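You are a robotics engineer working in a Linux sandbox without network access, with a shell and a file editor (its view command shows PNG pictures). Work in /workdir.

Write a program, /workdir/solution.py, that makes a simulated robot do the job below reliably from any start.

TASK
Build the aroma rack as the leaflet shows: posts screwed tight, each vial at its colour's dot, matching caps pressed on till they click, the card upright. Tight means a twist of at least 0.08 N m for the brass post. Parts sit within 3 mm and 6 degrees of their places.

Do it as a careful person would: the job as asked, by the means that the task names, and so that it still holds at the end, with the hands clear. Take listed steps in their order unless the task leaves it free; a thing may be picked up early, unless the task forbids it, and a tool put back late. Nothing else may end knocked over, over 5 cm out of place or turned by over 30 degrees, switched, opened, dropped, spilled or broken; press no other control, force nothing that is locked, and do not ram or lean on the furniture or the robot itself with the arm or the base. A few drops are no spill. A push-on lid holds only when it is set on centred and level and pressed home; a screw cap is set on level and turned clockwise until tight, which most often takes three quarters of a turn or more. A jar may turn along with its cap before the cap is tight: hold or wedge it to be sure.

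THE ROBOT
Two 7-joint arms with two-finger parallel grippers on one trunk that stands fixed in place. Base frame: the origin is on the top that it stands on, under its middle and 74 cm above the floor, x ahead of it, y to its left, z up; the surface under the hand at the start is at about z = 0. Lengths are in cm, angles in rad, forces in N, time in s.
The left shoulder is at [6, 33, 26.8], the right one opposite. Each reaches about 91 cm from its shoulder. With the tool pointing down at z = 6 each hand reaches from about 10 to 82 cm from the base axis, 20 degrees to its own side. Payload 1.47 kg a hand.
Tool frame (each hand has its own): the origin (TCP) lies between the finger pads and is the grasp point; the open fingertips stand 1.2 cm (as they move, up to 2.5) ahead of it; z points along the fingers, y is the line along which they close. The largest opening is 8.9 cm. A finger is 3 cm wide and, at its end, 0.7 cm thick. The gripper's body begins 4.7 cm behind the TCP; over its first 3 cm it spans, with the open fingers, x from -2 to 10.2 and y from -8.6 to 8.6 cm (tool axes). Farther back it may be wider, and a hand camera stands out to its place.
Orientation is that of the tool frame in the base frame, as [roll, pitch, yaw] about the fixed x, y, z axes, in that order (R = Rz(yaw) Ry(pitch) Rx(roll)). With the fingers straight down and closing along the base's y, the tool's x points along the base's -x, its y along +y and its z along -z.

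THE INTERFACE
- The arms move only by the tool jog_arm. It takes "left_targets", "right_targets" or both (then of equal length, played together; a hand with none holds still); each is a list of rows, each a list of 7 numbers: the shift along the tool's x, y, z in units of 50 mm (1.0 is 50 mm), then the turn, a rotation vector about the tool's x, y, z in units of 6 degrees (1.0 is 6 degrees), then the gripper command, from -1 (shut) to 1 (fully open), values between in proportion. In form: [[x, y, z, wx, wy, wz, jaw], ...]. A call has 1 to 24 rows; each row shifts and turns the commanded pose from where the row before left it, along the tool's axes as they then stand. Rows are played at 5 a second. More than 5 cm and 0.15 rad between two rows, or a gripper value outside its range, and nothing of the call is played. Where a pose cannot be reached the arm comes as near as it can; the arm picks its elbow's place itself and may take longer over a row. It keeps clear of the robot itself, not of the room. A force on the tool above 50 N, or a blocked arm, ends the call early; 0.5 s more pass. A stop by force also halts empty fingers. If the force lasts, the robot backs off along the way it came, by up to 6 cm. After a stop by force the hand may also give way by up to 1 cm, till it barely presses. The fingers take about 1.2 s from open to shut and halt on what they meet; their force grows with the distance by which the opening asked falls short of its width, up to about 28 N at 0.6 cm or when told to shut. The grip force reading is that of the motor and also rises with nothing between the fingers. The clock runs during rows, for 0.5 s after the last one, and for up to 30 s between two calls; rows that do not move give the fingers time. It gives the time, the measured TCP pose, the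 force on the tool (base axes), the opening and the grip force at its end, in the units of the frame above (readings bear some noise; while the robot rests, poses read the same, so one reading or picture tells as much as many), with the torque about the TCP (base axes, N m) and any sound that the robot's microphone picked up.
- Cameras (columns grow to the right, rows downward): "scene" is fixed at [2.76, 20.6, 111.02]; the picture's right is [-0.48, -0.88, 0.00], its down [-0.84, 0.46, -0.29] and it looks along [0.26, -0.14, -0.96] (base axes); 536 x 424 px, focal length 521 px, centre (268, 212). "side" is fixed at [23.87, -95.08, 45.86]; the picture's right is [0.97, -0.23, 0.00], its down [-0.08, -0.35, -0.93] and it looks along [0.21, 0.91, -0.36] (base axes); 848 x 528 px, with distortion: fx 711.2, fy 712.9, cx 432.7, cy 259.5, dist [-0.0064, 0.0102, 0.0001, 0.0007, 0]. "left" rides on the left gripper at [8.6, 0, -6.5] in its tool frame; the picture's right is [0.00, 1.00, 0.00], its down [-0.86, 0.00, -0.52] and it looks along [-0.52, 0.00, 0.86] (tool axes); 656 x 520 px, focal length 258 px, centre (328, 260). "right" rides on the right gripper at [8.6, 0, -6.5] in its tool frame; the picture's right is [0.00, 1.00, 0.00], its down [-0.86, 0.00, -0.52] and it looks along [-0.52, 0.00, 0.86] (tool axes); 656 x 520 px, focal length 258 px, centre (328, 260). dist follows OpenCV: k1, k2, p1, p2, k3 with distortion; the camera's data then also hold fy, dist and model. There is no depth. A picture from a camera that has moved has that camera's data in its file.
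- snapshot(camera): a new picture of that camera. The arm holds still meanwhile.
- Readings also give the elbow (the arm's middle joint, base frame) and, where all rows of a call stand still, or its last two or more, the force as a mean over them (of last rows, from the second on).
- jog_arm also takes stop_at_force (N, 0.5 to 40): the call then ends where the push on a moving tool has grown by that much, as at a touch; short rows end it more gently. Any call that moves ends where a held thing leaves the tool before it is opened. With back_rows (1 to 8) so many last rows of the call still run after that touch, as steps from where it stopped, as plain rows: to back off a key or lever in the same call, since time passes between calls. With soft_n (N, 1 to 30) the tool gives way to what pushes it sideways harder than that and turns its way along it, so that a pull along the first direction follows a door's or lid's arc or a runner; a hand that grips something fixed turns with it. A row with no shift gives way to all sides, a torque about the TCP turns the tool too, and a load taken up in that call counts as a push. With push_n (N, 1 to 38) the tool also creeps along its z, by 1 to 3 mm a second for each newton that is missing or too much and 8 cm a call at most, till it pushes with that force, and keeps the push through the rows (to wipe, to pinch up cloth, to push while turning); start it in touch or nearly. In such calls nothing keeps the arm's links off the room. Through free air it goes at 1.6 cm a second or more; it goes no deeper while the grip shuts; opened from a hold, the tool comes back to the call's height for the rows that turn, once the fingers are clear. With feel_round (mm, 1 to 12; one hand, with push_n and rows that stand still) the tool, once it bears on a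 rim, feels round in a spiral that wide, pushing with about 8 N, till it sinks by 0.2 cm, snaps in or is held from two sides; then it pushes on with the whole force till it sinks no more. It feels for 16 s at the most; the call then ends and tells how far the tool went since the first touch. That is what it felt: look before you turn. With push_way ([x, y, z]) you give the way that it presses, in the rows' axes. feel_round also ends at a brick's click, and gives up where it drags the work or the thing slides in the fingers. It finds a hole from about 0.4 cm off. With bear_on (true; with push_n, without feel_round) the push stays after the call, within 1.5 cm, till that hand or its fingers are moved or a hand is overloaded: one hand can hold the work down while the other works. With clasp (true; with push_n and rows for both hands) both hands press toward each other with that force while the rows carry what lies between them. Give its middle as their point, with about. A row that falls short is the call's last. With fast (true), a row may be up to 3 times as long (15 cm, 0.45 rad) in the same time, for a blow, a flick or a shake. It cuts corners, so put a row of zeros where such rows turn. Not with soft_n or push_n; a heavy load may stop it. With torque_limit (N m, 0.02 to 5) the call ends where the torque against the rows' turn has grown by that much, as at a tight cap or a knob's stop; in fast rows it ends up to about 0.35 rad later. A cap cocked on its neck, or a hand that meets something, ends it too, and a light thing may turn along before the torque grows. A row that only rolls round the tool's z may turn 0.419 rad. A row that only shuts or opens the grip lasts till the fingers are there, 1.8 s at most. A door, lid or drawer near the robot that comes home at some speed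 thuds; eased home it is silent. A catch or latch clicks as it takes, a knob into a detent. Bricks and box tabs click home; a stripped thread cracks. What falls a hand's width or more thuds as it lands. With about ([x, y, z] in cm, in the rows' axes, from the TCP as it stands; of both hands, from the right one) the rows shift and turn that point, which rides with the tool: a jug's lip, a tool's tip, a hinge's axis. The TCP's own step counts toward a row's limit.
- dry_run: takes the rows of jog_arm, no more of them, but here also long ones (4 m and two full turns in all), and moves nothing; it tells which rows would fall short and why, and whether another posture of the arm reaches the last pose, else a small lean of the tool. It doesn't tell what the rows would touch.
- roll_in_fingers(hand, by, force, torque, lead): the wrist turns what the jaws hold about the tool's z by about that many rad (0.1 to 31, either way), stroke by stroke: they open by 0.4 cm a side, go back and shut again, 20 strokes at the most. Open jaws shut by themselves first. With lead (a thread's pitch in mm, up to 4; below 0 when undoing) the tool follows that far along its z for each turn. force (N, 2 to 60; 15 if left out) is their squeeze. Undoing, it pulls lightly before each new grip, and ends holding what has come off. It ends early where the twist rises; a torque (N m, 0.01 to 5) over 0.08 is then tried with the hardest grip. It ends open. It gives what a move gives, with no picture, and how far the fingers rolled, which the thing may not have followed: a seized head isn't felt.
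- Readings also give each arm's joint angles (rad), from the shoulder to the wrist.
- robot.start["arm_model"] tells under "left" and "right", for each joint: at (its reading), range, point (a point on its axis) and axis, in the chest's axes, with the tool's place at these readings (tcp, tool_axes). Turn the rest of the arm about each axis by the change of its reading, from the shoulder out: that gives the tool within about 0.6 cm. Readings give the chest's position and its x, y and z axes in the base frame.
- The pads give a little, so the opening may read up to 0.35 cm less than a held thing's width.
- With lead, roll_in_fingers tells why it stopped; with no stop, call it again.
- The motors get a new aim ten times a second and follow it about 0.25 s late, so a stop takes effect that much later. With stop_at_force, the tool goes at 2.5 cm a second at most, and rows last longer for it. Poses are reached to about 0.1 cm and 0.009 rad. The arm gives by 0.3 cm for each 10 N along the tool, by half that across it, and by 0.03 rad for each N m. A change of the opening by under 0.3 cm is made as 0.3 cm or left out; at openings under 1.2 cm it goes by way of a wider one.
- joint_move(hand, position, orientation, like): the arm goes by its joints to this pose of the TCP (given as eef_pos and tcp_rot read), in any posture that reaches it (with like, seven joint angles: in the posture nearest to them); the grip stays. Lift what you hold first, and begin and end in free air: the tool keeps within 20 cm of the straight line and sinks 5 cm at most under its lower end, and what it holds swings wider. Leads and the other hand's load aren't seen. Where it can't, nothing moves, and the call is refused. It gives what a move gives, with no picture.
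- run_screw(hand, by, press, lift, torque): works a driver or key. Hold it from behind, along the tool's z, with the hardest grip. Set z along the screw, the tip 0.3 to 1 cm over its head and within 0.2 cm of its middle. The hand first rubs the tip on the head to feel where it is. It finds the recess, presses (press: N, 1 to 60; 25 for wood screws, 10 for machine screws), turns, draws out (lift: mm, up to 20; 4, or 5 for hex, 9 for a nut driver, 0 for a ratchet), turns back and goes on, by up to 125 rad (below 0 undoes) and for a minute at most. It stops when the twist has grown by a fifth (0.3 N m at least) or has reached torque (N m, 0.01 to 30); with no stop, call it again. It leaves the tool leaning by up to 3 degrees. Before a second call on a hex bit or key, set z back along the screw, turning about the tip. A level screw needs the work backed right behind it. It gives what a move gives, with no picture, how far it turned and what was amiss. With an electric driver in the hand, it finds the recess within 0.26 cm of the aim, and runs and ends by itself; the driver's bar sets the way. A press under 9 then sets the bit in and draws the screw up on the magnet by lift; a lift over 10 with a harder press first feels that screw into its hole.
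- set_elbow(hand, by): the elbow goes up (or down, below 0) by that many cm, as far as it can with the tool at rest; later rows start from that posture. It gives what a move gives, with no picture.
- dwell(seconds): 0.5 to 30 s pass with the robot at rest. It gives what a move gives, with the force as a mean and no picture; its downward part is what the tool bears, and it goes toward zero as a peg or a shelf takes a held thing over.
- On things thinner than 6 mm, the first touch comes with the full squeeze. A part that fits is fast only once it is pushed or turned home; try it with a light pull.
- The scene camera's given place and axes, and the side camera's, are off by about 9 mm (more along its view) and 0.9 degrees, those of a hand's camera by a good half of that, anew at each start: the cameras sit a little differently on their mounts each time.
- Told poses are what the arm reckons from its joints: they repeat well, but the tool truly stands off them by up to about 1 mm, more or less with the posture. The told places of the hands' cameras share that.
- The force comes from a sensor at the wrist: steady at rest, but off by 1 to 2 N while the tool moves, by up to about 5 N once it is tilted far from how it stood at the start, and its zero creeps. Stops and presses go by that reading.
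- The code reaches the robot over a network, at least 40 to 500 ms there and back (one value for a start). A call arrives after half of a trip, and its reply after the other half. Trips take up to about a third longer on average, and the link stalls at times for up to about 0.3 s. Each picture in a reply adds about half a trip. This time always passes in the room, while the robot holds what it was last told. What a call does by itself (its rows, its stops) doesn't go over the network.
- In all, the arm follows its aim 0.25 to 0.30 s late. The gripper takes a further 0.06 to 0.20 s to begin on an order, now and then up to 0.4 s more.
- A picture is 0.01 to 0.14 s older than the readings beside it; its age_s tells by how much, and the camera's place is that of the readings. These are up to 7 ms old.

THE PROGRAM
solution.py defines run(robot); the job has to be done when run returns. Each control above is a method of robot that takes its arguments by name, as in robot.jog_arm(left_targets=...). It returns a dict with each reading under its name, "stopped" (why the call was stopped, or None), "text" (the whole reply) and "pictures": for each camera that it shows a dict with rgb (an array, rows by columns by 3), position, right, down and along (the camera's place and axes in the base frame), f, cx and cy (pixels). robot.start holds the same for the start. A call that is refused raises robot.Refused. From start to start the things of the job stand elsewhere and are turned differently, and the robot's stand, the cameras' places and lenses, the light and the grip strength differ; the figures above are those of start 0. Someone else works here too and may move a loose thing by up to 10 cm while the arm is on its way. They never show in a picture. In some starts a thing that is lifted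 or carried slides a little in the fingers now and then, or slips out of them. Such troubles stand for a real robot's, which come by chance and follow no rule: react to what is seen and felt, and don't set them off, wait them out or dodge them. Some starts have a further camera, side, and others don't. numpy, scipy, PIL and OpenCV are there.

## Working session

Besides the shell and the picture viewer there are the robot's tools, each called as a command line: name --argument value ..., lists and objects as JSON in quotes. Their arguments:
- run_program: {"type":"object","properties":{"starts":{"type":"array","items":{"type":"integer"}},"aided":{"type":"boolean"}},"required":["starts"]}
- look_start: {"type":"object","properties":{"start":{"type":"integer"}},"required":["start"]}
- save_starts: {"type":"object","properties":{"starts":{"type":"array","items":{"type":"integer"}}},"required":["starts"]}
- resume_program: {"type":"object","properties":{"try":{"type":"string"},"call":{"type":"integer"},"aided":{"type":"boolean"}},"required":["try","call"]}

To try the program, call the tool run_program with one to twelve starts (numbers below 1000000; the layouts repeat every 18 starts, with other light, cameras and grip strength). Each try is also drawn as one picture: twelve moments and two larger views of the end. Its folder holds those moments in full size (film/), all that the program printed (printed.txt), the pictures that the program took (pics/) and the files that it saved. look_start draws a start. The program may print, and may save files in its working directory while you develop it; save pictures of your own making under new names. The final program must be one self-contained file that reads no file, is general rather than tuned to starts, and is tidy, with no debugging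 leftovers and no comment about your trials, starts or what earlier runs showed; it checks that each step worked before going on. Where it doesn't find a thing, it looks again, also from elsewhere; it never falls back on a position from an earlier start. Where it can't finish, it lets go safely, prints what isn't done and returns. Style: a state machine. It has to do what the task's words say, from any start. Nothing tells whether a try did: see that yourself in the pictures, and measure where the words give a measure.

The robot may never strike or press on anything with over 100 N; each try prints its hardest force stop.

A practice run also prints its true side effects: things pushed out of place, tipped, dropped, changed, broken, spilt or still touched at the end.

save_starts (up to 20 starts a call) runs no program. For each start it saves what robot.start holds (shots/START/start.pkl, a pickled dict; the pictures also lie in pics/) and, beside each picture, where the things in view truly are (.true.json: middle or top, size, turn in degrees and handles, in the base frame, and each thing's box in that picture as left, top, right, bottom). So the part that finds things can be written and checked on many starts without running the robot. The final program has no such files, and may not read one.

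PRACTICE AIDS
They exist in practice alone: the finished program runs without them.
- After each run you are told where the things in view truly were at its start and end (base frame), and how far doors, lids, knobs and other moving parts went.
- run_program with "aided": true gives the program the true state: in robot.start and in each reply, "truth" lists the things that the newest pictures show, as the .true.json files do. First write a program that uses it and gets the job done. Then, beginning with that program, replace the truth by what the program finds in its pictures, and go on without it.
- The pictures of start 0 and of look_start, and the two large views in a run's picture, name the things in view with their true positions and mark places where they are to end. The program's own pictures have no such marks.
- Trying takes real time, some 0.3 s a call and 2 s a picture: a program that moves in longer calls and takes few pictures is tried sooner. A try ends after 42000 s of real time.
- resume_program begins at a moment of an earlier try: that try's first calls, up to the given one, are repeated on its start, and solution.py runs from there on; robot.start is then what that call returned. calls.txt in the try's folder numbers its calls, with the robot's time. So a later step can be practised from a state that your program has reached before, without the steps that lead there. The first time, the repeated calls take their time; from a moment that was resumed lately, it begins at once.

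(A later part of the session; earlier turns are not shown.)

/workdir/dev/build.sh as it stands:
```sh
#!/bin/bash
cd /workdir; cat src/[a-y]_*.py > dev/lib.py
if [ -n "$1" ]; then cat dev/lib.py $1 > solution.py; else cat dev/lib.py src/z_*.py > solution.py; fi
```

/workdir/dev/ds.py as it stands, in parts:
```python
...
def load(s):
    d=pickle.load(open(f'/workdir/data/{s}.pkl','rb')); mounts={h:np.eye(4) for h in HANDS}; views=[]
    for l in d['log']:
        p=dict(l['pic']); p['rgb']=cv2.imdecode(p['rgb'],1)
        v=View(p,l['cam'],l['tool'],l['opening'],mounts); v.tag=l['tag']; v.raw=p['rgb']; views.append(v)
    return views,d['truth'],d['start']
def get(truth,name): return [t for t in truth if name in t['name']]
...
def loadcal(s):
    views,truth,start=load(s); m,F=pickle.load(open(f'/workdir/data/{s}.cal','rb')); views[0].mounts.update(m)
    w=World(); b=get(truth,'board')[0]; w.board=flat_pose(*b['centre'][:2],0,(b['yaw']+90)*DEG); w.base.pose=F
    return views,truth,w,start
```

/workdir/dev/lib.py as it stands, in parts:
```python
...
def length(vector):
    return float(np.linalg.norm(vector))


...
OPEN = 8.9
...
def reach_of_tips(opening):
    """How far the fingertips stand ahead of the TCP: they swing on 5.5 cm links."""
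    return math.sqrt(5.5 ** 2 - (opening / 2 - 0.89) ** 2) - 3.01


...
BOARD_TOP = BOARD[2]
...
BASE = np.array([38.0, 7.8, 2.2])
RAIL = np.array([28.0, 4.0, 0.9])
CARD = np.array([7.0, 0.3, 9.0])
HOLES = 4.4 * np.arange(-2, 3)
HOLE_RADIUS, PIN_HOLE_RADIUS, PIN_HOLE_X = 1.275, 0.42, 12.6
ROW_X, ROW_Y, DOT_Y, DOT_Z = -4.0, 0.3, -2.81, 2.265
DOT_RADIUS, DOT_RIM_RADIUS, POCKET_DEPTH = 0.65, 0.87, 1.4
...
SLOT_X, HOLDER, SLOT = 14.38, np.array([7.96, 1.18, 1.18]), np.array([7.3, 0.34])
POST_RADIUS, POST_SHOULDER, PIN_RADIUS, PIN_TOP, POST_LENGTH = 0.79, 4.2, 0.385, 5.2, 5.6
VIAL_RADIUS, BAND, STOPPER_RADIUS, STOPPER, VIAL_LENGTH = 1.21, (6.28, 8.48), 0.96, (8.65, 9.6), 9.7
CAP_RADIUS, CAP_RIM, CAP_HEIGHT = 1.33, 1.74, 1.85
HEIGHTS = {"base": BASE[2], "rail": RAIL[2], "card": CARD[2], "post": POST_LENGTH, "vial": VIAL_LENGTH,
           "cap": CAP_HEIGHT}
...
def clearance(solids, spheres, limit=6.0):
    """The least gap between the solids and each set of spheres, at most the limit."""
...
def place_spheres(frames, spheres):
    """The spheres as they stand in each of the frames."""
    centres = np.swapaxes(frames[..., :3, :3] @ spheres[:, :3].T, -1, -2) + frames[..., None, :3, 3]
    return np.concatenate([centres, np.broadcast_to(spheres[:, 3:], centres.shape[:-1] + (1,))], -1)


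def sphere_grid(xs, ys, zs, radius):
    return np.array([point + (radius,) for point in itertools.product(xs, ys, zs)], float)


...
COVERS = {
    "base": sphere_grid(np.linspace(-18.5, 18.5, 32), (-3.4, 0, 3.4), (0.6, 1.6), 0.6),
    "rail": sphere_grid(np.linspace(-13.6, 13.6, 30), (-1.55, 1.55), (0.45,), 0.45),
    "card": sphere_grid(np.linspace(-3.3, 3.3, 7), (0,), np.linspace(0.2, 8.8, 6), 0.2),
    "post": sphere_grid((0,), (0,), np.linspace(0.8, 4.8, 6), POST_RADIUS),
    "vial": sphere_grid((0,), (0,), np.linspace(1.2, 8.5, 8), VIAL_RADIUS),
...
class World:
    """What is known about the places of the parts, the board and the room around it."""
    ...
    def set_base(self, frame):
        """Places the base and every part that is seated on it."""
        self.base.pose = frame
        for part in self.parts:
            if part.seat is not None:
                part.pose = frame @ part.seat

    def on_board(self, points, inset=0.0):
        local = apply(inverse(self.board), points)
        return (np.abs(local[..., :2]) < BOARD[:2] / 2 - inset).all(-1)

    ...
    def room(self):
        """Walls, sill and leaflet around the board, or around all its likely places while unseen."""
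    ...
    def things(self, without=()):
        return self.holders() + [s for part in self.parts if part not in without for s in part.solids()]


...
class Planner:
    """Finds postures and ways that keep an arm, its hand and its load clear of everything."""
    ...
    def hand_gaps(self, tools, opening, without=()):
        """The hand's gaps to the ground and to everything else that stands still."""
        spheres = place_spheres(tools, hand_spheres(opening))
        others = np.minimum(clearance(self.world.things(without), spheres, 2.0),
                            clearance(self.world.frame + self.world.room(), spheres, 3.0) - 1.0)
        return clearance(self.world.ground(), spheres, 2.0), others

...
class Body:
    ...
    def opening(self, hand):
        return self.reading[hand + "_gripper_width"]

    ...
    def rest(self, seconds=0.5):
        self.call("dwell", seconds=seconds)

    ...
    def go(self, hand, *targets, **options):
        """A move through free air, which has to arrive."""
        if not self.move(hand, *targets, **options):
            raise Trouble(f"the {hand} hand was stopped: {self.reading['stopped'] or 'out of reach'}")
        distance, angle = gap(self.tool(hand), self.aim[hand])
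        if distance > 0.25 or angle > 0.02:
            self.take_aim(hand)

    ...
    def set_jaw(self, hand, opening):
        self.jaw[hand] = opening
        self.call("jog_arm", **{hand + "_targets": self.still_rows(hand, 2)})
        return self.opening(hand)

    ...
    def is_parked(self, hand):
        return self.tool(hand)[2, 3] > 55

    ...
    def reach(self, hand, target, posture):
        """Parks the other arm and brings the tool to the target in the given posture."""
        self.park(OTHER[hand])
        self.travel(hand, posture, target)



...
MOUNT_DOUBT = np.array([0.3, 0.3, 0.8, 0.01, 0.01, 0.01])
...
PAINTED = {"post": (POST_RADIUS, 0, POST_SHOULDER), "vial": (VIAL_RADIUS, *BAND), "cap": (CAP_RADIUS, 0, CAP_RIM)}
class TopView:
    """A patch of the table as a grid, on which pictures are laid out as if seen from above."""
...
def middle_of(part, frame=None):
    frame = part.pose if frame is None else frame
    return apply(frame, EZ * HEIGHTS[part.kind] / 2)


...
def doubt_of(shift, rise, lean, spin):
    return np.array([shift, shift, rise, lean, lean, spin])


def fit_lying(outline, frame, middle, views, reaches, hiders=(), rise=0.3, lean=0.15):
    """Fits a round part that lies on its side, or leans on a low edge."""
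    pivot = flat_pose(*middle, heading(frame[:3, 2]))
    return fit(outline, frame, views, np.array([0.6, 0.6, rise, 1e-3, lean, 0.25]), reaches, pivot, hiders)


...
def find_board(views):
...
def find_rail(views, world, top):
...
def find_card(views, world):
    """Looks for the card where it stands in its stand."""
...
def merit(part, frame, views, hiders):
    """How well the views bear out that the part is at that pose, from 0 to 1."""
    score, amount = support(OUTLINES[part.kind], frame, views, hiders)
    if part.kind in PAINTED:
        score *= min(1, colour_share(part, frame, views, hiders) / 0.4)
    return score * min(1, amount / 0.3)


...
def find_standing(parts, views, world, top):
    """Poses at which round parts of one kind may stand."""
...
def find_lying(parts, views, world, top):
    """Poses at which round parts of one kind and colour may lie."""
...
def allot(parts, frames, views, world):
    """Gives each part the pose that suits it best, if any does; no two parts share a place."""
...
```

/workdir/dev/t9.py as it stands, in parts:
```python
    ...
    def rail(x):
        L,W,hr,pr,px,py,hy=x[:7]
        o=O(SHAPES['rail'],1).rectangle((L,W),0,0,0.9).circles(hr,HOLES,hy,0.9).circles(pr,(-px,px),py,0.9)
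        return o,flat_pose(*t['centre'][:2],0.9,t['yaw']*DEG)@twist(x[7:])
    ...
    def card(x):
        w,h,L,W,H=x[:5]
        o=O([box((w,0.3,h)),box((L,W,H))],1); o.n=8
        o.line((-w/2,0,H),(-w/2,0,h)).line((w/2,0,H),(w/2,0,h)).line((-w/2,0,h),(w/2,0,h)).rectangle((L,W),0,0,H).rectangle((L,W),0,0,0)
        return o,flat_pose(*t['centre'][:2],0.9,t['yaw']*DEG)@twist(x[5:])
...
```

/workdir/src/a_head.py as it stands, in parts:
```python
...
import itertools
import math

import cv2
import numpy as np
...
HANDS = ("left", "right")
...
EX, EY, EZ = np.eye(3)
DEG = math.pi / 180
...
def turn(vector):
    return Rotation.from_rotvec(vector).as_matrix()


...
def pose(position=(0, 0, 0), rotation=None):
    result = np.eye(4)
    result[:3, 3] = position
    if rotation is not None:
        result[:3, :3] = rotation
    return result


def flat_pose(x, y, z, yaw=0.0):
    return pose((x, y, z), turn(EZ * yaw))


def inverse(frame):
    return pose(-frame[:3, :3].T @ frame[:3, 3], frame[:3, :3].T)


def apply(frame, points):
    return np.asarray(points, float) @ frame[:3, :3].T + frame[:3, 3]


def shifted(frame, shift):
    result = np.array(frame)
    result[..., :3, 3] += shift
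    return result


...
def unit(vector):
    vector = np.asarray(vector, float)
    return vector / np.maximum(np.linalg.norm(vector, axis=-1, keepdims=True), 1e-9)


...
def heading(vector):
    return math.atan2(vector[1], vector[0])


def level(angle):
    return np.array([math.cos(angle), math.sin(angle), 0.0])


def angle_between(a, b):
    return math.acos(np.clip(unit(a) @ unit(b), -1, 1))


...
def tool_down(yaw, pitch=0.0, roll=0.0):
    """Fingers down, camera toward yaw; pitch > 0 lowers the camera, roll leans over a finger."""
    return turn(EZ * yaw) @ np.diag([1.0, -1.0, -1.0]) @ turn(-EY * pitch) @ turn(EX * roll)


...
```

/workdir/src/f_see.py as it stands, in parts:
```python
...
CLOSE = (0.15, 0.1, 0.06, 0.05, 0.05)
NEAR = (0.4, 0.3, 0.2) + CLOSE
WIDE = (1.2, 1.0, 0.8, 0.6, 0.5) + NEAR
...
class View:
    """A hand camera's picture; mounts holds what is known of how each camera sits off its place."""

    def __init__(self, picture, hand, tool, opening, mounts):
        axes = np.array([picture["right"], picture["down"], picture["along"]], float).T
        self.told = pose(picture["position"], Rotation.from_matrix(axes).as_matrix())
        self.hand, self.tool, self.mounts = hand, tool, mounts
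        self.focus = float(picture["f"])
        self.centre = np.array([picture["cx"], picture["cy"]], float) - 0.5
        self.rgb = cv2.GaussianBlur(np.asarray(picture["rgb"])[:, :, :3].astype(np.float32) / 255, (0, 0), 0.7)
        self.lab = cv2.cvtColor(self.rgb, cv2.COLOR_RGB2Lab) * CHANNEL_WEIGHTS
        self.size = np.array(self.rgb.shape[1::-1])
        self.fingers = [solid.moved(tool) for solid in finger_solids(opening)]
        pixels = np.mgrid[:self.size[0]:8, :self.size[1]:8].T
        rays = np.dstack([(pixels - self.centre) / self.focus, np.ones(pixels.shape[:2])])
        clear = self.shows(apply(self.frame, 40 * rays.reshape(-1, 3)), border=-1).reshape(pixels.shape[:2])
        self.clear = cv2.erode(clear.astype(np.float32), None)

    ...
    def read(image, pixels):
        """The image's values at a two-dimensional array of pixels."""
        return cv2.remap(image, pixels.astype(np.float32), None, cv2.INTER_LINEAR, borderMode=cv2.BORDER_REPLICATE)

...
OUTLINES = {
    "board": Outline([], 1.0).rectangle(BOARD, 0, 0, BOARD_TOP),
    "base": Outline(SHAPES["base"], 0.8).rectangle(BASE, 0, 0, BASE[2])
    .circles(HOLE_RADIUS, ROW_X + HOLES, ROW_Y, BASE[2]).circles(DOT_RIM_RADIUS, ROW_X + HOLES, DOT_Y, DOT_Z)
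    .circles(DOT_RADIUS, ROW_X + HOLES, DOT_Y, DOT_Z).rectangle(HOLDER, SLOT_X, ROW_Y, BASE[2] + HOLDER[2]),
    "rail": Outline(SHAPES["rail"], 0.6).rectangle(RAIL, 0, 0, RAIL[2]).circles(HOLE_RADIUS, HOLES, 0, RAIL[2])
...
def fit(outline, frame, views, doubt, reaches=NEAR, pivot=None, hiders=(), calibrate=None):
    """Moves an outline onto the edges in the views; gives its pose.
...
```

```bash
cd /workdir; cat > src/h_eyes.py <<'E'


# ---------------------------------------------------------------------------------------------
# Looking
# ---------------------------------------------------------------------------------------------

CAMERA, SIGHT = np.array([8.6, 0, -6.5]), unit([-0.27, 0, 0.96])
# Where the right hand looks over its half of the table (x, y, yaw in degrees); the left mirrors it.
SURVEY = ((32, -36, 0), (28, -46, 90), (26, -18, -90), (24, -8, 0), (42, -12, 0), (30, -10, 100))
# From which sides each camera looks at the base to be calibrated (yaw, pitch, roll in degrees).
CALIBRATION = ((-100, 22, 0), (-100, -22, 0), (0, 0, 25), (0, 0, -25), (100, 22, 0), (100, -22, 0))
SURE = 0.4


def camera_pose(picture):
    axes = np.array([picture["right"], picture["down"], picture["along"]], float).T
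    return pose(picture["position"], Rotation.from_matrix(axes).as_matrix())


def aimed_at(point, rotation, distance):
    return pose(point - rotation @ (CAMERA + distance * SIGHT), rotation)


def tilt(frame):
    return angle_between(frame[:3, 2], EZ)


def is_lying(frame):
    return abs(frame[2, 2]) < 0.7


def reversed_pose(part, frame):
    return frame @ pose(EZ * HEIGHTS[part.kind], turn(EY * math.pi))


class Eyes:
    """Takes pictures with the hand cameras and keeps the world's poses true to them."""

    def __init__(self, body):
        self.body, self.planner, self.world = body, body.planner, body.planner.world
        self.mounts = {hand: np.eye(4) for hand in HANDS}
        self.tool_from_camera = {hand: inverse(camera_pose(body.reading["pictures"][hand])) @ body.tool(hand)
                                 for hand in HANDS}

    def snap(self, hand):
        picture = self.body.robot.snapshot(camera=hand)["pictures"][hand]
        told = camera_pose(picture)
        return View(picture, told, hand, told @ self.tool_from_camera[hand], self.body.opening(hand), self.mounts)

    def visit(self, hands, tools, costs):
        """Takes a picture from the cheapest of the tool poses that a hand gets to; gives [view] or []."""
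        tools, options = np.array(tools), []
        free = np.flatnonzero(np.min(self.planner.hand_gaps(tools, OPEN), 0) > 1.9)
        free = free[np.argsort(np.asarray(costs)[free], kind="stable")[:40]]
        for hand in hands if len(free) else ():
            postures, strain = self.planner.postures(hand, tools[free, None], OPEN)
            effort = 0.1 * np.abs(postures - self.body.posture(hand)).max(1) + 0.4 * self.body.is_parked(hand)
            options += [(cost, hand, tools[index], posture) for cost, index, posture
                        in zip(strain + effort + np.asarray(costs)[free], free, postures) if cost < np.inf]
        for _, hand, tool, posture in sorted(options, key=lambda option: option[0])[:2]:
            try:
                if self.body.load[hand] is None and self.body.jaw[hand] < OPEN:
                    self.body.set_jaw(hand, OPEN)
                self.body.reach(hand, tool, posture)
            except Trouble:
                continue
            self.body.rest()
            return [self.snap(hand)]
        return []

    def survey(self, hand):
        side, views = 1 if hand == "right" else -1, []
        for x, y, yaw in SURVEY:
            tools = [pose((x, (y + inward) * side, 24), tool_down(yaw * side * DEG, -15 * DEG))
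                     for inward in (0, 4, 8, 12)]
            views += self.visit([hand], tools, 0.1 * np.arange(4))
        return views

    def calibrate(self, views):
        """Finds how the cameras sit on the hands by looking at the base from many sides."""
        world, close = self.world, []
        target = apply(world.base.pose, (ROW_X, 0, BASE[2]))
        for hand in sorted(HANDS, key=self.body.is_parked):
            bearing = heading(target - self.planner.arms[hand].foot)
            for yaw, pitch, roll in CALIBRATION:
                tools = [aimed_at(target, tool_down(bearing + (yaw + swing) * DEG, pitch * share * DEG,
                                                    roll * share * DEG), distance)
                         for distance, share, swing in itertools.product((18, 22), (1, 0.6), (0, 20, -20))]
                close += self.visit([hand], tools, 0.1 * np.arange(len(tools)))
        world.set_base(fit(OUTLINES["base"], world.base.pose, views + close, doubt_of(1, 0.6, 0.06, 0.05), WIDE,
                           calibrate=MOUNT_DOUBT))
        return close

    def refit(self, part, views):
        """Fits a resting part again from where it was: how well that holds, and its pose."""
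        outline, frame, hiders = OUTLINES[part.kind], part.pose, self.world.things([part])
        if part.kind not in PAINTED:
            loose = tilt(frame) > 0.5 * DEG
            doubt = doubt_of(0.3, 0.1 if loose else 0.01, 0.02 if loose else 0.001, 0.03)
            frames = [fit(outline, frame, views, doubt, hiders=hiders)]
        elif is_lying(frame):
            starts = [shifted(start, slide * start[:3, 2]) for start in (frame, reversed_pose(part, frame))
                      for slide in (0, -0.7, 0.7, -1.4, 1.4)]
            frames = [fit_lying(outline, start, middle_of(part, start), views, NEAR, hiders, 0.05, 0.04)
                      for start in starts]
        else:
            frames = [fit(outline, frame, views, doubt_of(0.4, 0.01, 0.005, 1e-3), hiders=hiders)]
        return max([(merit(part, frame, views, hiders), frame) for frame in frames], key=lambda entry: entry[0])

    def in_hand(self, part, views, guess, slide, swing):
        """Fits a held part, which may have slid and swung between the pads: how well, and its pose in the hand."""
        tool, hiders = views[0].tool, self.world.things([part])
        pivot = tool @ pose(EZ * 1.5)
        doubt = np.array([slide, 0.03, slide, 0.003, swing, 0.003])
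        frame = fit(OUTLINES[part.kind], tool @ guess, views, doubt, NEAR if slide > 0.1 else CLOSE, pivot, hiders)
        return merit(part, frame, views, hiders), inverse(tool) @ frame
E
cat > src/i_grip.py <<'E'


# ---------------------------------------------------------------------------------------------
# Choosing grips
# ---------------------------------------------------------------------------------------------

WIDTHS = {"base": BASE[1], "rail": RAIL[1], "card": CARD[1], "post": 2 * POST_RADIUS, "vial": 2 * VIAL_RADIUS,
          "cap": 2 * CAP_RADIUS}
# The stretch along its axis by which a round part can be held.
HANDLES = {"post": (0.0, POST_SHOULDER), "vial": (0.3, BAND[1]), "cap": (0.0, CAP_RIM)}
PAD_HALF, PAD_LENGTH = 1.5, 3.0

Grip = namedtuple("Grip", "cost tool opening")
Way = namedtuple("Way", "cost frame tool rise posture")
Carry = namedtuple("Carry", "cost hand grip pick place")


def tips_at(kind, point, rotation):
    """The tool pose at which the middle of the fingertips, shut on such a part, is at the point."""
    return pose(point - rotation[:, 2] * reach_of_tips(WIDTHS[kind]), rotation)


def with_openings(kind, choices, plays=((0.8, 0.0), (0.35, 0.8))):
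    grips = [Grip(cost + extra, tool, min(OPEN, WIDTHS[kind] + 2 * play))
             for cost, tool in choices for play, extra in plays]
    return sorted(grips, key=lambda grip: grip.cost)


def end_grips(kind, lowest, pitches):
    """Grips from above the upper end of a part, with the fingers reaching down to that height."""
    choices = []
    for pitch in pitches:
        rotation, lean = tool_down(0, pitch * DEG), abs(math.sin(pitch * DEG))
        tips = EZ * (lowest + PAD_HALF * lean) + EX * np.sign(rotation[0, 2]) * 1.3 * lean
        choices.append((abs(pitch) / 20, tips_at(kind, tips, rotation)))
    return choices


def side_grips(kind, heights, pitches):
    """Grips across a round part, no deeper than is possible while it lies on its side."""
    choices = []
    for (rank, height), pitch in itertools.product(enumerate(heights), pitches):
        rotation = tool_down(0, pitch * DEG)
        depth = WIDTHS[kind] / 2 - 0.16 - PAD_HALF * abs(math.cos(pitch * DEG))
        for less, extra in ((0.0, 0.0), (0.2, 1.0)):
            tips = EZ * height + EX * np.sign(rotation[0, 2]) * (depth - less)
            choices.append((extra + 0.3 * rank + abs(abs(pitch) - 65) / 25, tips_at(kind, tips, rotation)))
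    return choices


def flat_grips(kind, lowest, offsets, pitches):
    """Grips across the width of the base, the rail or the card."""
    return [(abs(pitch) / 20 + 0.3 * rank,
             tips_at(kind, np.array([x, 0, lowest + PAD_HALF * abs(math.sin(pitch * DEG))]),
                     tool_down(yaw, pitch * DEG)))
            for (rank, x), pitch, yaw in itertools.product(enumerate(offsets), pitches, (0, math.pi))]


def symmetries(kind):
    count = 24 if kind in HANDLES else 2 if kind == "rail" else 1
    return np.array([flat_pose(0, 0, 0, 2 * math.pi * step / count) for step in range(count)])


def spun_level(frame):
    """The pose of a round part that lies, turned about its axis so that its y is level."""
    across = unit(np.cross(EZ, frame[:3, 2]))
    return pose(frame[:3, 3], np.column_stack([np.cross(across, frame[:3, 2]), across, frame[:3, 2]]))


class GripPlanner:
    """Finds a hand and a grip with which a part can be both taken and set where it has to go."""

    def __init__(self, planner):
        self.planner, self.world = planner, planner.world

    def rise(self, part, frame):
        """How far over this pose the hand, with the part or without, is clear of the things around."""
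        middle = middle_of(part, frame)
        around = {"base": 22, "rail": 17}.get(part.kind, 9)
        tops = [solid.frame[2, 3] + solid.extent[2] for solid in self.world.things([part])
                if solid.distance(np.array([*middle[:2], solid.frame[2, 3]])) < around]
        return max([6.0] + [top + 2.8 - min(frame[2, 3], middle[2]) for top in tops])

    def squeeze(self, part, tools, opening):
        """What it costs that the hand comes near things on its way down to the tools; inf if too near."""
        costs = 6 * np.abs(tools[:, 2, 1])
        costs[(np.abs(tools[:, 2, 1]) > 0.3) | (tools[:, 2, 2] > -0.15)] = np.inf
        for width, heights in ((WIDTHS[part.kind], (0,)), (opening, (0, 1, 2.2, 3.5, 5, 7))):
            todo = np.flatnonzero(costs < np.inf)
            if len(todo):
                line = np.stack([shifted(tools[todo], height * EZ) for height in heights], 1)
                ground, others = (gaps.min(1) for gaps in self.planner.hand_gaps(line, width, [part]))
                costs[todo] += np.where((ground > 0.07) & (others > 0.12), np.maximum(0, 0.7 - others), np.inf)
        return costs

    def open_ways(self, part, places, grip):
        """The ways down to the places, given as (cost, pose), on which the hand has room."""
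        ways = []
        for cost, frame in places:
            frames = (spun_level(frame) if is_lying(frame) and part.kind in HANDLES else frame) @ symmetries(part.kind)
            rise = self.rise(part, frame)
            ways += [Way(cost + extra, frame, frame @ grip.tool, rise, None) for extra, frame
                     in zip(self.squeeze(part, frames @ grip.tool, grip.opening), frames) if extra < np.inf]
        return sorted(ways, key=lambda way: way.cost)[:60]

    def best_way(self, hand, ways, opening):
        lines = np.array([[shifted(way.tool, share * way.rise * EZ) for share in (1, 0.5, 0)] for way in ways])
        postures, costs = self.planner.postures(hand, lines, opening)
        costs += [way.cost for way in ways]
        best = int(np.argmin(costs))
        return ways[best]._replace(cost=costs[best], posture=postures[best])

    def carry(self, part, goals, grips, start=None):
        """The cheapest carry of the part to one of the goals, given as (cost, pose); None if there is none."""
        best = None
        for grip in grips:
            if best is not None and best.cost < grip.cost + 0.6:
                break
            picks = self.open_ways(part, [(0.0, part.pose if start is None else start)], grip)
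            places = self.open_ways(part, goals, grip) if picks else []
            for hand in HANDS if places else ():
                pick = self.best_way(hand, picks, grip.opening)
                if pick.cost < np.inf:
                    place = self.best_way(hand, places, grip.opening)
                    cost = grip.cost + pick.cost + place.cost
                    if cost < (np.inf if best is None else best.cost):
                        best = Carry(cost, hand, grip, pick, place)
        return best
E
python - <<'E'
s=open('/workdir/src/a_head.py').read()
s=s.replace("import math\n","import math\nfrom collections import namedtuple\n")
open('/workdir/src/a_head.py','w').write(s)
s=open('/workdir/src/f_see.py').read()
s=s.replace('''    def __init__(self, picture, hand, tool, opening, mounts):
        axes = np.array([picture["right"], picture["down"], picture["along"]], float).T
        self.told = pose(picture["position"], Rotation.from_matrix(axes).as_matrix())
        self.hand, self.tool, self.mounts = hand, tool, mounts
''','''    def __init__(self, picture, told, hand, tool, opening, mounts):
        self.told, self.hand, self.tool, self.mounts = told, hand, tool, mounts
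''')
open('/workdir/src/f_see.py','w').write(s)
s=open('/workdir/dev/ds.py').read()
s=s.replace("View(p,l['cam']","View(p,camera_pose(p),l['cam']")
open('/workdir/dev/ds.py','w').write(s)
E
dev/build.sh dev/p4.py
cat > dev/t15.py <<'E'
from ds import *
# offline: detect, store world, then plan all carries
import os
def world_of(s):
    fn=f'/workdir/data/{s}.world'
    if os.path.exists(fn): 
        d,start=pickle.load(open(fn,'rb')); w=World(); w.board=d['board']
        for p in w.parts: p.pose=d[p.name]
        return w,Planner(start,w)
    allv,truth,w,start=loadcal(s); views=[v for v in allv if v.tag=='survey']; Planner(start,w)
    w.board=find_board(views); top=TopView()
    w.rail.pose=find_rail(views,w,top); w.card.pose=find_card(views,w)
    for parts in (w.vials,w.caps,w.posts):
        fr=find_standing(parts,views,w,top)
        if parts is w.posts: fr+=find_lying(parts,views,w,top)
        for p,(sc,f) in allot(parts,fr,views,w).items():
            if sc>0.3: p.pose=f
    if s==6: w.caps[4].pose=flat_pose(-5,-32.4,0)
    d={p.name:p.pose for p in w.parts}; d['board']=w.board
    pickle.dump((d,start),open(fn,'wb')); return world_of(s)
if __name__=='__main__':
    for s in map(int,sys.argv[1:]): world_of(s)
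E
cd dev; (python t15.py 0 1 2 3 4 5 6 7 8 & python t15.py 9 10 11 12 13 14 15 16 17; wait); ls ../data
```

```text
0.cal
0.pkl
0.world
1.cal
1.pkl
1.world
10.cal
10.pkl
10.world
108.cal
108.pkl
11.cal
11.pkl
11.world
115.cal
115.pkl
12.cal
12.pkl
12.world
13.cal
13.pkl
13.world
14.cal
14.pkl
14.world
15.cal
15.pkl
15.world
16.cal
16.pkl
16.world
17.cal
17.pkl
17.world
2.cal
2.pkl
2.world
3.cal
3.pkl
3.world
4.cal
4.pkl
4.world
5.cal
5.pkl
5.world
6.cal
6.pkl
6.world
7.cal
7.pkl
7.world
8.cal
8.pkl
8.world
9.cal
9.pkl
9.world
```

```bash
cd /workdir; cat >> src/i_grip.py <<'E'

    def room_for(self, part, frames, margin):
        """The gap, up to the margin, that the part would have to other things at each of the poses."""
        return clearance(self.world.things([part]) + self.world.frame + self.world.room(),
                         place_spheres(frames, COVERS[part.kind]), margin)

    def stands(self, part, near, count=3):
        """Free places on the board, as (cost, pose), to stand a round part on; close to the point is cheap."""
        world = self.world
        frames = world.board @ np.array([flat_pose(x, y, BOARD_TOP) for x in range(-12, 13, 2) for y in range(-34, 35, 2)])
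        points = frames[:, :3, 3]
        costs = 0.01 * np.linalg.norm(points - near, axis=1) + 0.4 * (6 - self.room_for(part, frames, 6.0))
        costs += 0.03 * np.abs(points[:, 0] - 35) + 0.02 * np.maximum(0, np.abs(points[:, 1]) - 20)
        chosen = []
        for index in np.argsort(costs):
            if len(chosen) < count and all(length(points[index] - points[other]) > 7 for other in chosen):
                chosen.append(index)
        return [(costs[index] - costs.min(), frames[index]) for index in chosen]

    def beds(self, count=6):
        """Free places, as (cost, pose), at which the base lies flat on the board in easy reach."""
        world = self.world
        yaw = heading((inverse(world.board) @ world.base.pose)[:3, 0])
        yaws = math.copysign(math.pi / 2, yaw) + np.array([0, -10, 10, -20, 20]) * DEG
        frames = world.board @ np.array([flat_pose(x, y, BOARD_TOP, yaw) for x in range(-11, 9) for y in range(-12, 13, 2)
                                         for yaw in yaws])
        corners = place_spheres(frames, sphere_grid((-19, 19), (-3.9, 3.9), (0,), 0))[..., :3]
        frames = frames[world.on_board(corners, 0.3).all(1)]
        gaps, rows = self.room_for(world.base, frames, 4.0), (frames @ (ROW_X, 0, 0, 1))[:, :3]
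        costs = 0.5 * (4 - gaps) + 0.05 * np.abs(rows[:, 0] - 28) + 0.03 * np.abs(rows[:, 1]) + np.abs(frames[:, 0, 0])
        return [(costs[index], frames[index]) for index in np.argsort(costs)[:count] if gaps[index] > 0.8]
E
cat > dev/t16.py <<'E'
from t15 import *
GR={'base':with_openings('base',flat_grips('base',0.4,(1,3,-1,5),(0,15,-15,30,-30)),((0.8,0),)),
 'rail':with_openings('rail',flat_grips('rail',0.16,(0,2.2,-2.2,4.4,-4.4),(0,))),
 'card':with_openings('card',flat_grips('card',6.6,(0,),(0,15,-15,30,-30))),
 'post':with_openings('post',end_grips('post',1.7,(0,))),
 'vial':with_openings('vial',end_grips('vial',6.8,(0,15,-15,30,-30,45,-45))),
 'cap':with_openings('cap',end_grips('cap',0.25,(0,12,-12,24,-24,36,-36)))}
SIDE=with_openings('post',side_grips('post',(2.8,3.6,2.0),(65,-65,50,-50,78,-78)))
ANY=with_openings('post',end_grips('post',1.7,(0,15,-15,30,-30,45,-45)))
def show(c):
    if c is None: return 'NONE'
    T=c.pick.tool; U=c.place.tool
    return f"{c.hand[0]} c{c.cost:.1f}(g{c.grip.cost:.1f} p{c.pick.cost:.1f} q{c.place.cost:.1f})"
for s in (map(int,sys.argv[1:])):
    w,pl=world_of(s); gp=GripPlanner(pl); t0=time.time(); out=[]
    b=gp.beds(); c=gp.carry(w.base,b,GR['base']); out.append('base %s %s->%s '%(show(c),w.base.pose[:2,3],b[0][1][:2,3] if b else None))
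    if c: w.set_base(c.place.frame)
    def seat(p,frame):
        c=gp.carry(p,[(0,w.base.pose@frame)],GR[p.kind]); out.append(p.name+' '+show(c)); p.seat=frame; p.pose=w.base.pose@frame
    for p,x in zip(w.posts,(-PIN_HOLE_X,PIN_HOLE_X)):
        if is_lying(p.pose):
            c=gp.carry(p,gp.stands(p,p.pose[:3,3]),SIDE); out.append('\n   stand '+show(c))
            if c: p.pose=flat_pose(*c.place.frame[:3,3]); out.append('%s'%p.pose[:2,3])
        seat(p,flat_pose(ROW_X+x,ROW_Y,BASE[2]))
    seat(w.rail,flat_pose(ROW_X,ROW_Y,BASE[2]+POST_SHOULDER)); out.append('\n  ')
    for p,x in zip(w.vials,HOLES): seat(p,flat_pose(ROW_X+x,ROW_Y,BASE[2]-POCKET_DEPTH))
    out.append('\n  ')
    for p,x in zip(w.caps,HOLES): seat(p,flat_pose(ROW_X+x,ROW_Y,BASE[2]-POCKET_DEPTH+8.5))
    seat(w.card,flat_pose(SLOT_X,ROW_Y,BASE[2]))
    print(s,' '.join(out),round(time.time()-t0),'s',flush=True)
E
dev/build.sh dev/p4.py; cd dev; export OMP_NUM_THREADS=1; (python t16.py 0 1 2 3 4 5 6 7 8 > /tmp/a.txt 2>&1 & python t16.py 9 10 11 12 13 14 15 16 17 > /tmp/b.txt 2>&1; wait); cat /tmp/a.txt /tmp/b.txt | sed 's/ vial//g; s/ cap//g' | cut -c1-230
```

```text
0 base r c0.3(g0.0 p0.0 q0.2) [22.73  6.36]->[26.06  8.04]  
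   stand NONE post 1 NONE post 2 l c0.3(g0.0 p0.0 q0.2) rail l c0.0(g0.0 p0.0 q0.0) 
   red l c0.8(g0.0 p0.1 q0.7) yellow l c0.9(g0.0 p0.2 q0.7) green l c0.7(g0.0 p0.0 q0.7) purple r c1.5(g0.8 p0.0 q0.7) black l c0.7(g0.0 p0.0 q0.7) 
   red l c0.3(g0.0 p0.0 q0.3) yellow l c0.3(g0.0 p0.0 q0.3) green l c0.3(g0.0 p0.0 q0.3) purple l c0.4(g0.0 p0.1 q0.3) black l c0.3(g0.0 p0.0 q0.3) card r c0.0(g0.0 p0.0 q0.0) 3 s
1 base r c3.6(g2.4 p0.9 q0.3) [15.09  0.37]->[24.3   1.31]  
   stand NONE post 1 NONE 
   stand NONE post 2 NONE rail r c0.1(g0.0 p0.1 q0.0) 
   red r c0.7(g0.0 p0.0 q0.7) yellow r c0.8(g0.0 p0.1 q0.7) green r c0.7(g0.0 p0.0 q0.7) purple r c1.5(g0.8 p0.1 q0.7) black r c0.7(g0.0 p0.0 q0.7) 
   red l c0.3(g0.0 p0.0 q0.3) yellow l c0.3(g0.0 p0.0 q0.3) green l c0.3(g0.0 p0.0 q0.3) purple l c0.4(g0.0 p0.0 q0.3) black l c1.1(g0.0 p0.7 q0.3) card r c0.0(g0.0 p0.0 q0.0) 3 s
2 base r c1.4(g0.0 p0.3 q1.0) [20.44  2.19]->[20.7  2.3]  
   stand NONE post 1 NONE 
   stand l c1.8(g0.8 p0.7 q0.4) [34.72 10.26] post 2 l c0.0(g0.0 p0.0 q0.0) rail l c0.1(g0.0 p0.1 q0.0) 
   red r c0.7(g0.0 p0.0 q0.7) yellow l c1.4(g0.0 p0.7 q0.7) green r c0.7(g0.0 p0.0 q0.7) purple r c1.5(g0.0 p0.8 q0.7) black l c0.7(g0.0 p0.1 q0.7) 
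   red l c0.5(g0.0 p0.0 q0.5) yellow l c0.3(g0.0 p0.0 q0.3) green r c1.1(g0.0 p0.7 q0.3) purple r c0.3(g0.0 p0.0 q0.3) black l c0.3(g0.0 p0.0 q0.3) card l c0.1(g0.0 p0.1 q0.0) 4 s
3 base r c1.5(g0.0 p0.3 q1.2) [20.4   2.22]->[21.7   4.24]  
   stand l c0.8(g0.0 p0.6 q0.2) [ 40.69 -13.77] post 1 r c0.0(g0.0 p0.0 q0.0) 
   stand r c1.4(g0.6 p0.8 q0.1) [40.71 20.23] post 2 l c0.0(g0.0 p0.0 q0.0) rail l c0.0(g0.0 p0.0 q0.0) 
   red r c0.7(g0.0 p0.0 q0.7) yellow l c1.4(g0.0 p0.7 q0.7) green l c0.7(g0.0 p0.0 q0.7) purple r c1.5(g0.0 p0.8 q0.7) black l c0.7(g0.0 p0.0 q0.7) 
   red l c0.6(g0.0 p0.0 q0.6) yellow l c0.3(g0.0 p0.0 q0.3) green l c0.3(g0.0 p0.0 q0.3) purple l c0.3(g0.0 p0.0 q0.3) black l c0.7(g0.0 p0.3 q0.3) card l c0.1(g0.0 p0.1 q0.0) 5 s
4 base r c2.3(g0.0 p0.7 q1.6) [18.87 -3.25]->[23.8 -4.6]  
   stand r c3.0(g1.3 p1.3 q0.4) [ 36.99 -14.35] post 1 r c0.0(g0.0 p0.0 q0.0) 
   stand r c2.8(g1.4 p1.1 q0.3) [ 36.99 -14.35] post 2 l c0.0(g0.0 p0.0 q0.0) rail l c0.0(g0.0 p0.0 q0.0) 
   red r c0.7(g0.0 p0.0 q0.7) yellow r c0.7(g0.0 p0.0 q0.7) green l c0.7(g0.0 p0.0 q0.7) purple r c0.7(g0.0 p0.0 q0.7) black l c0.7(g0.0 p0.0 q0.7) 
   red r c0.8(g0.0 p0.5 q0.3) yellow l c0.3(g0.0 p0.0 q0.3) green r c0.5(g0.0 p0.2 q0.3) purple r c0.4(g0.0 p0.0 q0.3) black l c0.3(g0.0 p0.0 q0.3) card r c0.1(g0.0 p0.0 q0.1) 7 s
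5 base l c0.5(g0.0 p0.0 q0.5) [20.37 -7.84]->[20.67 -7.88]  
   stand r c4.9(g1.8 p2.7 q0.4) [ 34.67 -19.88] post 1 r c0.0(g0.0 p0.0 q0.0) 
   stand r c2.1(g0.5 p0.6 q1.0) [34.67 -3.88] post 2 l c0.0(g0.0 p0.0 q0.0) rail r c0.0(g0.0 p0.0 q0.0) 
   red r c0.7(g0.0 p0.0 q0.7) yellow r c0.7(g0.0 p0.0 q0.7) green r c0.7(g0.0 p0.0 q0.7) purple r c0.7(g0.0 p0.0 q0.7) black r c0.8(g0.0 p0.0 q0.8) 
   red r c1.1(g0.0 p0.8 q0.3) yellow l c0.3(g0.0 p0.0 q0.3) green r c0.4(g0.0 p0.1 q0.3) purple r c0.3(g0.0 p0.0 q0.3) black l c1.0(g0.6 p0.0 q0.3) card r c0.6(g0.0 p0.0 q0.6) 7 s
6 base l c4.9(g1.6 p2.0 q1.2) [12.22 -0.96]->[21.65 -4.96]  
   stand l c0.8(g0.0 p0.6 q0.2) [ 33.91 -20.76] post 1 r c0.0(g0.0 p0.0 q0.0) post 2 r c0.4(g0.0 p0.0 q0.4) rail l c0.2(g0.0 p0.2 q0.0) 
   red r c0.7(g0.0 p0.0 q0.7) yellow r c0.7(g0.0 p0.0 q0.7) green r c0.7(g0.0 p0.0 q0.7) purple r c1.2(g0.0 p0.5 q0.7) black r c0.7(g0.0 p0.0 q0.7) 
   red r c1.2(g0.0 p0.8 q0.3) yellow l c0.4(g0.0 p0.0 q0.3) green r c0.3(g0.0 p0.0 q0.3) purple l c0.4(g0.0 p0.0 q0.3) black NONE card r c0.6(g0.0 p0.1 q0.5) 2 s
7 base l c1.9(g0.3 p0.7 q0.9) [15.66 -6.92]->[ 32.64 -12.86]  
   stand r c5.5(g2.3 p2.2 q1.0) [25.69  3.16] post 1 r c0.0(g0.0 p0.0 q0.0) 
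   stand r c3.0(g1.4 p1.6 q0.0) [ 39.61 -24.88] post 2 l c0.0(g0.0 p0.0 q0.0) rail l c0.0(g0.0 p0.0 q0.0) 
   red r c0.7(g0.0 p0.0 q0.7) yellow r c0.7(g0.0 p0.0 q0.7) green r c0.7(g0.0 p0.0 q0.7) purple r c0.7(g0.0 p0.0 q0.7) black r c0.7(g0.0 p0.0 q0.7) 
   red r c0.5(g0.0 p0.1 q0.3) yellow r c0.3(g0.0 p0.0 q0.3) green r c0.3(g0.0 p0.0 q0.3) purple r c0.4(g0.0 p0.0 q0.3) black r c2.7(g1.8 p0.6 q0.3) card r c0.3(g0.0 p0.1 q0.3) 6 s
8 base r c2.1(g0.9 p0.7 q0.5) [15.48  3.7 ]->[19.68  2.22]  
   stand NONE post 1 NONE 
   stand NONE post 2 NONE rail r c0.1(g0.0 p0.0 q0.0) 
   red r c0.7(g0.0 p0.0 q0.7) yellow l c1.4(g0.0 p0.7 q0.7) green l c0.7(g0.0 p0.0 q0.7) purple r c1.5(g0.0 p0.8 q0.7) black l c0.7(g0.0 p0.0 q0.7) 
   red l c0.3(g0.0 p0.0 q0.3) yellow l c0.3(g0.0 p0.0 q0.3) green l c0.3(g0.0 p0.0 q0.3) purple r c0.3(g0.0 p0.0 q0.3) black l c0.9(g0.0 p0.6 q0.3) card r c0.0(g0.0 p0.0 q0.0) 3 s
9 base l c0.6(g0.0 p0.3 q0.3) [20.4   2.22]->[26.66  2.18]  
   stand l c0.2(g0.0 p0.1 q0.1) [ 38.66 -13.82] post 1 r c0.0(g0.0 p0.0 q0.0) 
   stand NONE post 2 NONE rail l c0.3(g0.0 p0.3 q0.0) 
   red r c0.7(g0.0 p0.0 q0.7) yellow l c1.4(g0.0 p0.7 q0.7) green l c0.7(g0.0 p0.0 q0.7) purple r c1.5(g0.0 p0.8 q0.7) black l c0.7(g0.0 p0.1 q0.7) 
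   red l c0.3(g0.0 p0.0 q0.3) yellow l c0.3(g0.0 p0.0 q0.3) green l c0.3(g0.0 p0.0 q0.3) purple r c0.3(g0.0 p0.0 q0.3) black l c0.7(g0.0 p0.3 q0.3) card l c0.0(g0.0 p0.0 q0.0) 3 s
10 base l c0.9(g0.0 p0.3 q0.6) [20.43  2.16]->[26.77  2.2 ]  
   stand l c2.4(g0.8 p1.0 q0.6) [ 34.78 -15.8 ] post 1 l c0.0(g0.0 p0.0 q0.0) 
   stand NONE post 2 NONE rail r c0.0(g0.0 p0.0 q0.0) 
   red r c0.7(g0.0 p0.0 q0.7) yellow l c1.4(g0.0 p0.7 q0.7) green l c0.7(g0.0 p0.0 q0.7) purple r c1.4(g0.0 p0.7 q0.7) black l c0.8(g0.0 p0.1 q0.7) 
   red l c0.4(g0.0 p0.0 q0.3) yellow l c0.3(g0.0 p0.0 q0.3) green r c0.4(g0.0 p0.0 q0.3) purple l c0.3(g0.0 p0.0 q0.3) black l c0.6(g0.0 p0.3 q0.3) card l c0.0(g0.0 p0.0 q0.0) 5 s
11 base r c2.2(g0.0 p1.1 q1.1) [19.05 -2.02]->[28.72 -0.76]  
   stand l c1.9(g1.1 p0.0 q0.7) [39.72 -2.75] post 1 l c0.0(g0.0 p0.0 q0.0) 
   stand r c1.2(g0.5 p0.3 q0.4) [39.7  13.25] post 2 l c0.0(g0.0 p0.0 q0.0) rail l c0.7(g0.3 p0.4 q0.0) 
   red l c0.7(g0.0 p0.0 q0.7) yellow r c0.7(g0.0 p0.0 q0.7) green l c0.7(g0.0 p0.0 q0.7) purple r c0.7(g0.0 p0.0 q0.7) black l c0.7(g0.0 p0.0 q0.7) 
   red l c0.3(g0.0 p0.0 q0.3) yellow l c0.3(g0.0 p0.0 q0.3) green r c0.4(g0.0 p0.1 q0.3) purple r c0.3(g0.0 p0.0 q0.3) black l c0.3(g0.0 p0.0 q0.3) card r c0.0(g0.0 p0.0 q0.0) 5 s
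12 base l c1.1(g0.0 p0.0 q1.1) [19.54 -6.87]->[21.88 -4.81]  
   stand r c2.4(g1.1 p0.5 q0.8) [35.86  9.2 ] post 1 r c0.0(g0.0 p0.0 q0.0) 
   stand r c1.1(g0.6 p0.4 q0.1) [35.87  7.2 ] post 2 l c0.0(g0.0 p0.0 q0.0) rail NONE 
   red r c0.7(g0.0 p0.0 q0.7) yellow r c0.7(g0.0 p0.0 q0.7) green r c0.7(g0.0 p0.0 q0.7) purple r c1.0(g0.0 p0.3 q0.7) black r c0.7(g0.0 p0.0 q0.7) 
   red r c1.1(g0.6 p0.2 q0.3) yellow l c0.3(g0.0 p0.0 q0.3) green r c0.4(g0.0 p0.0 q0.3) purple r c0.3(g0.0 p0.0 q0.3) black l c1.1(g0.6 p0.2 q0.3) card r c0.5(g0.0 p0.0 q0.5) 4 s
13 base r c4.3(g2.4 p0.9 q1.0) [13.97  0.25]->[25.73 -0.82]  
   stand r c1.1(g0.6 p0.2 q0.2) [37.73 13.18] post 1 l c0.0(g0.0 p0.0 q0.0) 
   stand NONE post 2 NONE rail r c0.1(g0.0 p0.1 q0.0) 
   red r c0.7(g0.0 p0.0 q0.7) yellow r c0.7(g0.0 p0.0 q0.7) green l c0.7(g0.0 p0.0 q0.7) purple r c0.7(g0.0 p0.0 q0.7) black l c0.7(g0.0 p0.0 q0.7) 
   red l c0.3(g0.0 p0.0 q0.3) yellow l c0.3(g0.0 p0.0 q0.3) green r c0.3(g0.0 p0.0 q0.3) purple r c0.4(g0.0 p0.0 q0.3) black l c1.0(g0.6 p0.1 q0.3) card r c0.0(g0.0 p0.0 q0.0) 3 s
14 base l c1.5(g0.0 p0.7 q0.9) [19.27  1.11]->[22.58  1.18]  
   stand NONE post 1 NONE 
   stand r c5.9(g2.3 p3.0 q0.6) [41.5  21.26] post 2 l c0.0(g0.0 p0.0 q0.0) rail r c0.0(g0.0 p0.0 q0.0) 
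   red r c0.7(g0.0 p0.0 q0.7) yellow r c0.8(g0.0 p0.1 q0.7) green l c0.7(g0.0 p0.0 q0.7) purple r c1.5(g0.8 p0.1 q0.7) black r c0.7(g0.0 p0.0 q0.7) 
   red l c0.3(g0.0 p0.0 q0.3) yellow l c0.3(g0.0 p0.0 q0.3) green r c0.4(g0.0 p0.0 q0.3) purple r c0.4(g0.0 p0.0 q0.3) black l c0.6(g0.0 p0.2 q0.3) card l c0.0(g0.0 p0.0 q0.0) 4 s
15 base r c0.2(g0.0 p0.0 q0.2) [21.13  7.58]->[25.72  7.22]  
   stand r c0.3(g0.0 p0.0 q0.3) [35.72 23.22] post 1 r c0.0(g0.0 p0.0 q0.0) 
   stand l c0.3(g0.0 p0.1 q0.2) [37.72 -8.78] post 2 r c0.0(g0.0 p0.0 q0.0) rail r c0.0(g0.0 p0.0 q0.0) 
   red l c0.7(g0.0 p0.0 q0.7) yellow l c0.9(g0.0 p0.2 q0.7) green l c0.7(g0.0 p0.0 q0.7) purple l c1.4(g0.0 p0.7 q0.7) black l c0.7(g0.0 p0.0 q0.7) 
   red l c0.3(g0.0 p0.0 q0.3) yellow r c0.3(g0.0 p0.0 q0.3) green l c0.4(g0.0 p0.0 q0.3) purple l c0.4(g0.0 p0.0 q0.3) black l c0.3(g0.0 p0.0 q0.3) card r c0.0(g0.0 p0.0 q0.0) 3 s
16 base r c3.1(g1.4 p1.0 q0.8) [13.87  4.6 ]->[30.64  7.16]  
   stand NONE post 1 NONE 
   stand r c3.9(g2.7 p1.2 q0.0) [23.64 -8.84] post 2 l c0.0(g0.0 p0.0 q0.0) rail r c0.0(g0.0 p0.0 q0.0) 
   red l c0.9(g0.0 p0.0 q0.8) yellow l c0.9(g0.0 p0.2 q0.7) green l c0.7(g0.0 p0.0 q0.7) purple l c1.3(g0.0 p0.7 q0.7) black l c0.7(g0.0 p0.0 q0.7) 
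   red l c0.4(g0.0 p0.0 q0.4) yellow l c0.3(g0.0 p0.0 q0.3) green l c0.3(g0.0 p0.0 q0.3) purple r c0.4(g0.0 p0.0 q0.3) black l c0.3(g0.0 p0.0 q0.3) card l c0.0(g0.0 p0.0 q0.0) 3 s
17 base l c0.8(g0.0 p0.3 q0.5) [20.35  2.18]->[24.65  0.14]  
   stand NONE post 1 NONE 
   stand l c1.2(g0.3 p0.7 q0.2) [ 38.68 -13.84] post 2 r c0.0(g0.0 p0.0 q0.0) rail r c0.0(g0.0 p0.0 q0.0) 
   red r c0.7(g0.0 p0.0 q0.7) yellow l c1.4(g0.0 p0.7 q0.7) green r c0.7(g0.0 p0.0 q0.7) purple r c1.5(g0.8 p0.1 q0.7) black l c0.8(g0.0 p0.1 q0.7) 
   red l c0.3(g0.0 p0.0 q0.3) yellow l c0.3(g0.0 p0.0 q0.3) green l c0.3(g0.0 p0.0 q0.3) purple l c0.4(g0.0 p0.0 q0.3) black l c0.8(g0.0 p0.5 q0.3) card r c0.1(g0.0 p0.1 q0.0) 3 s
```

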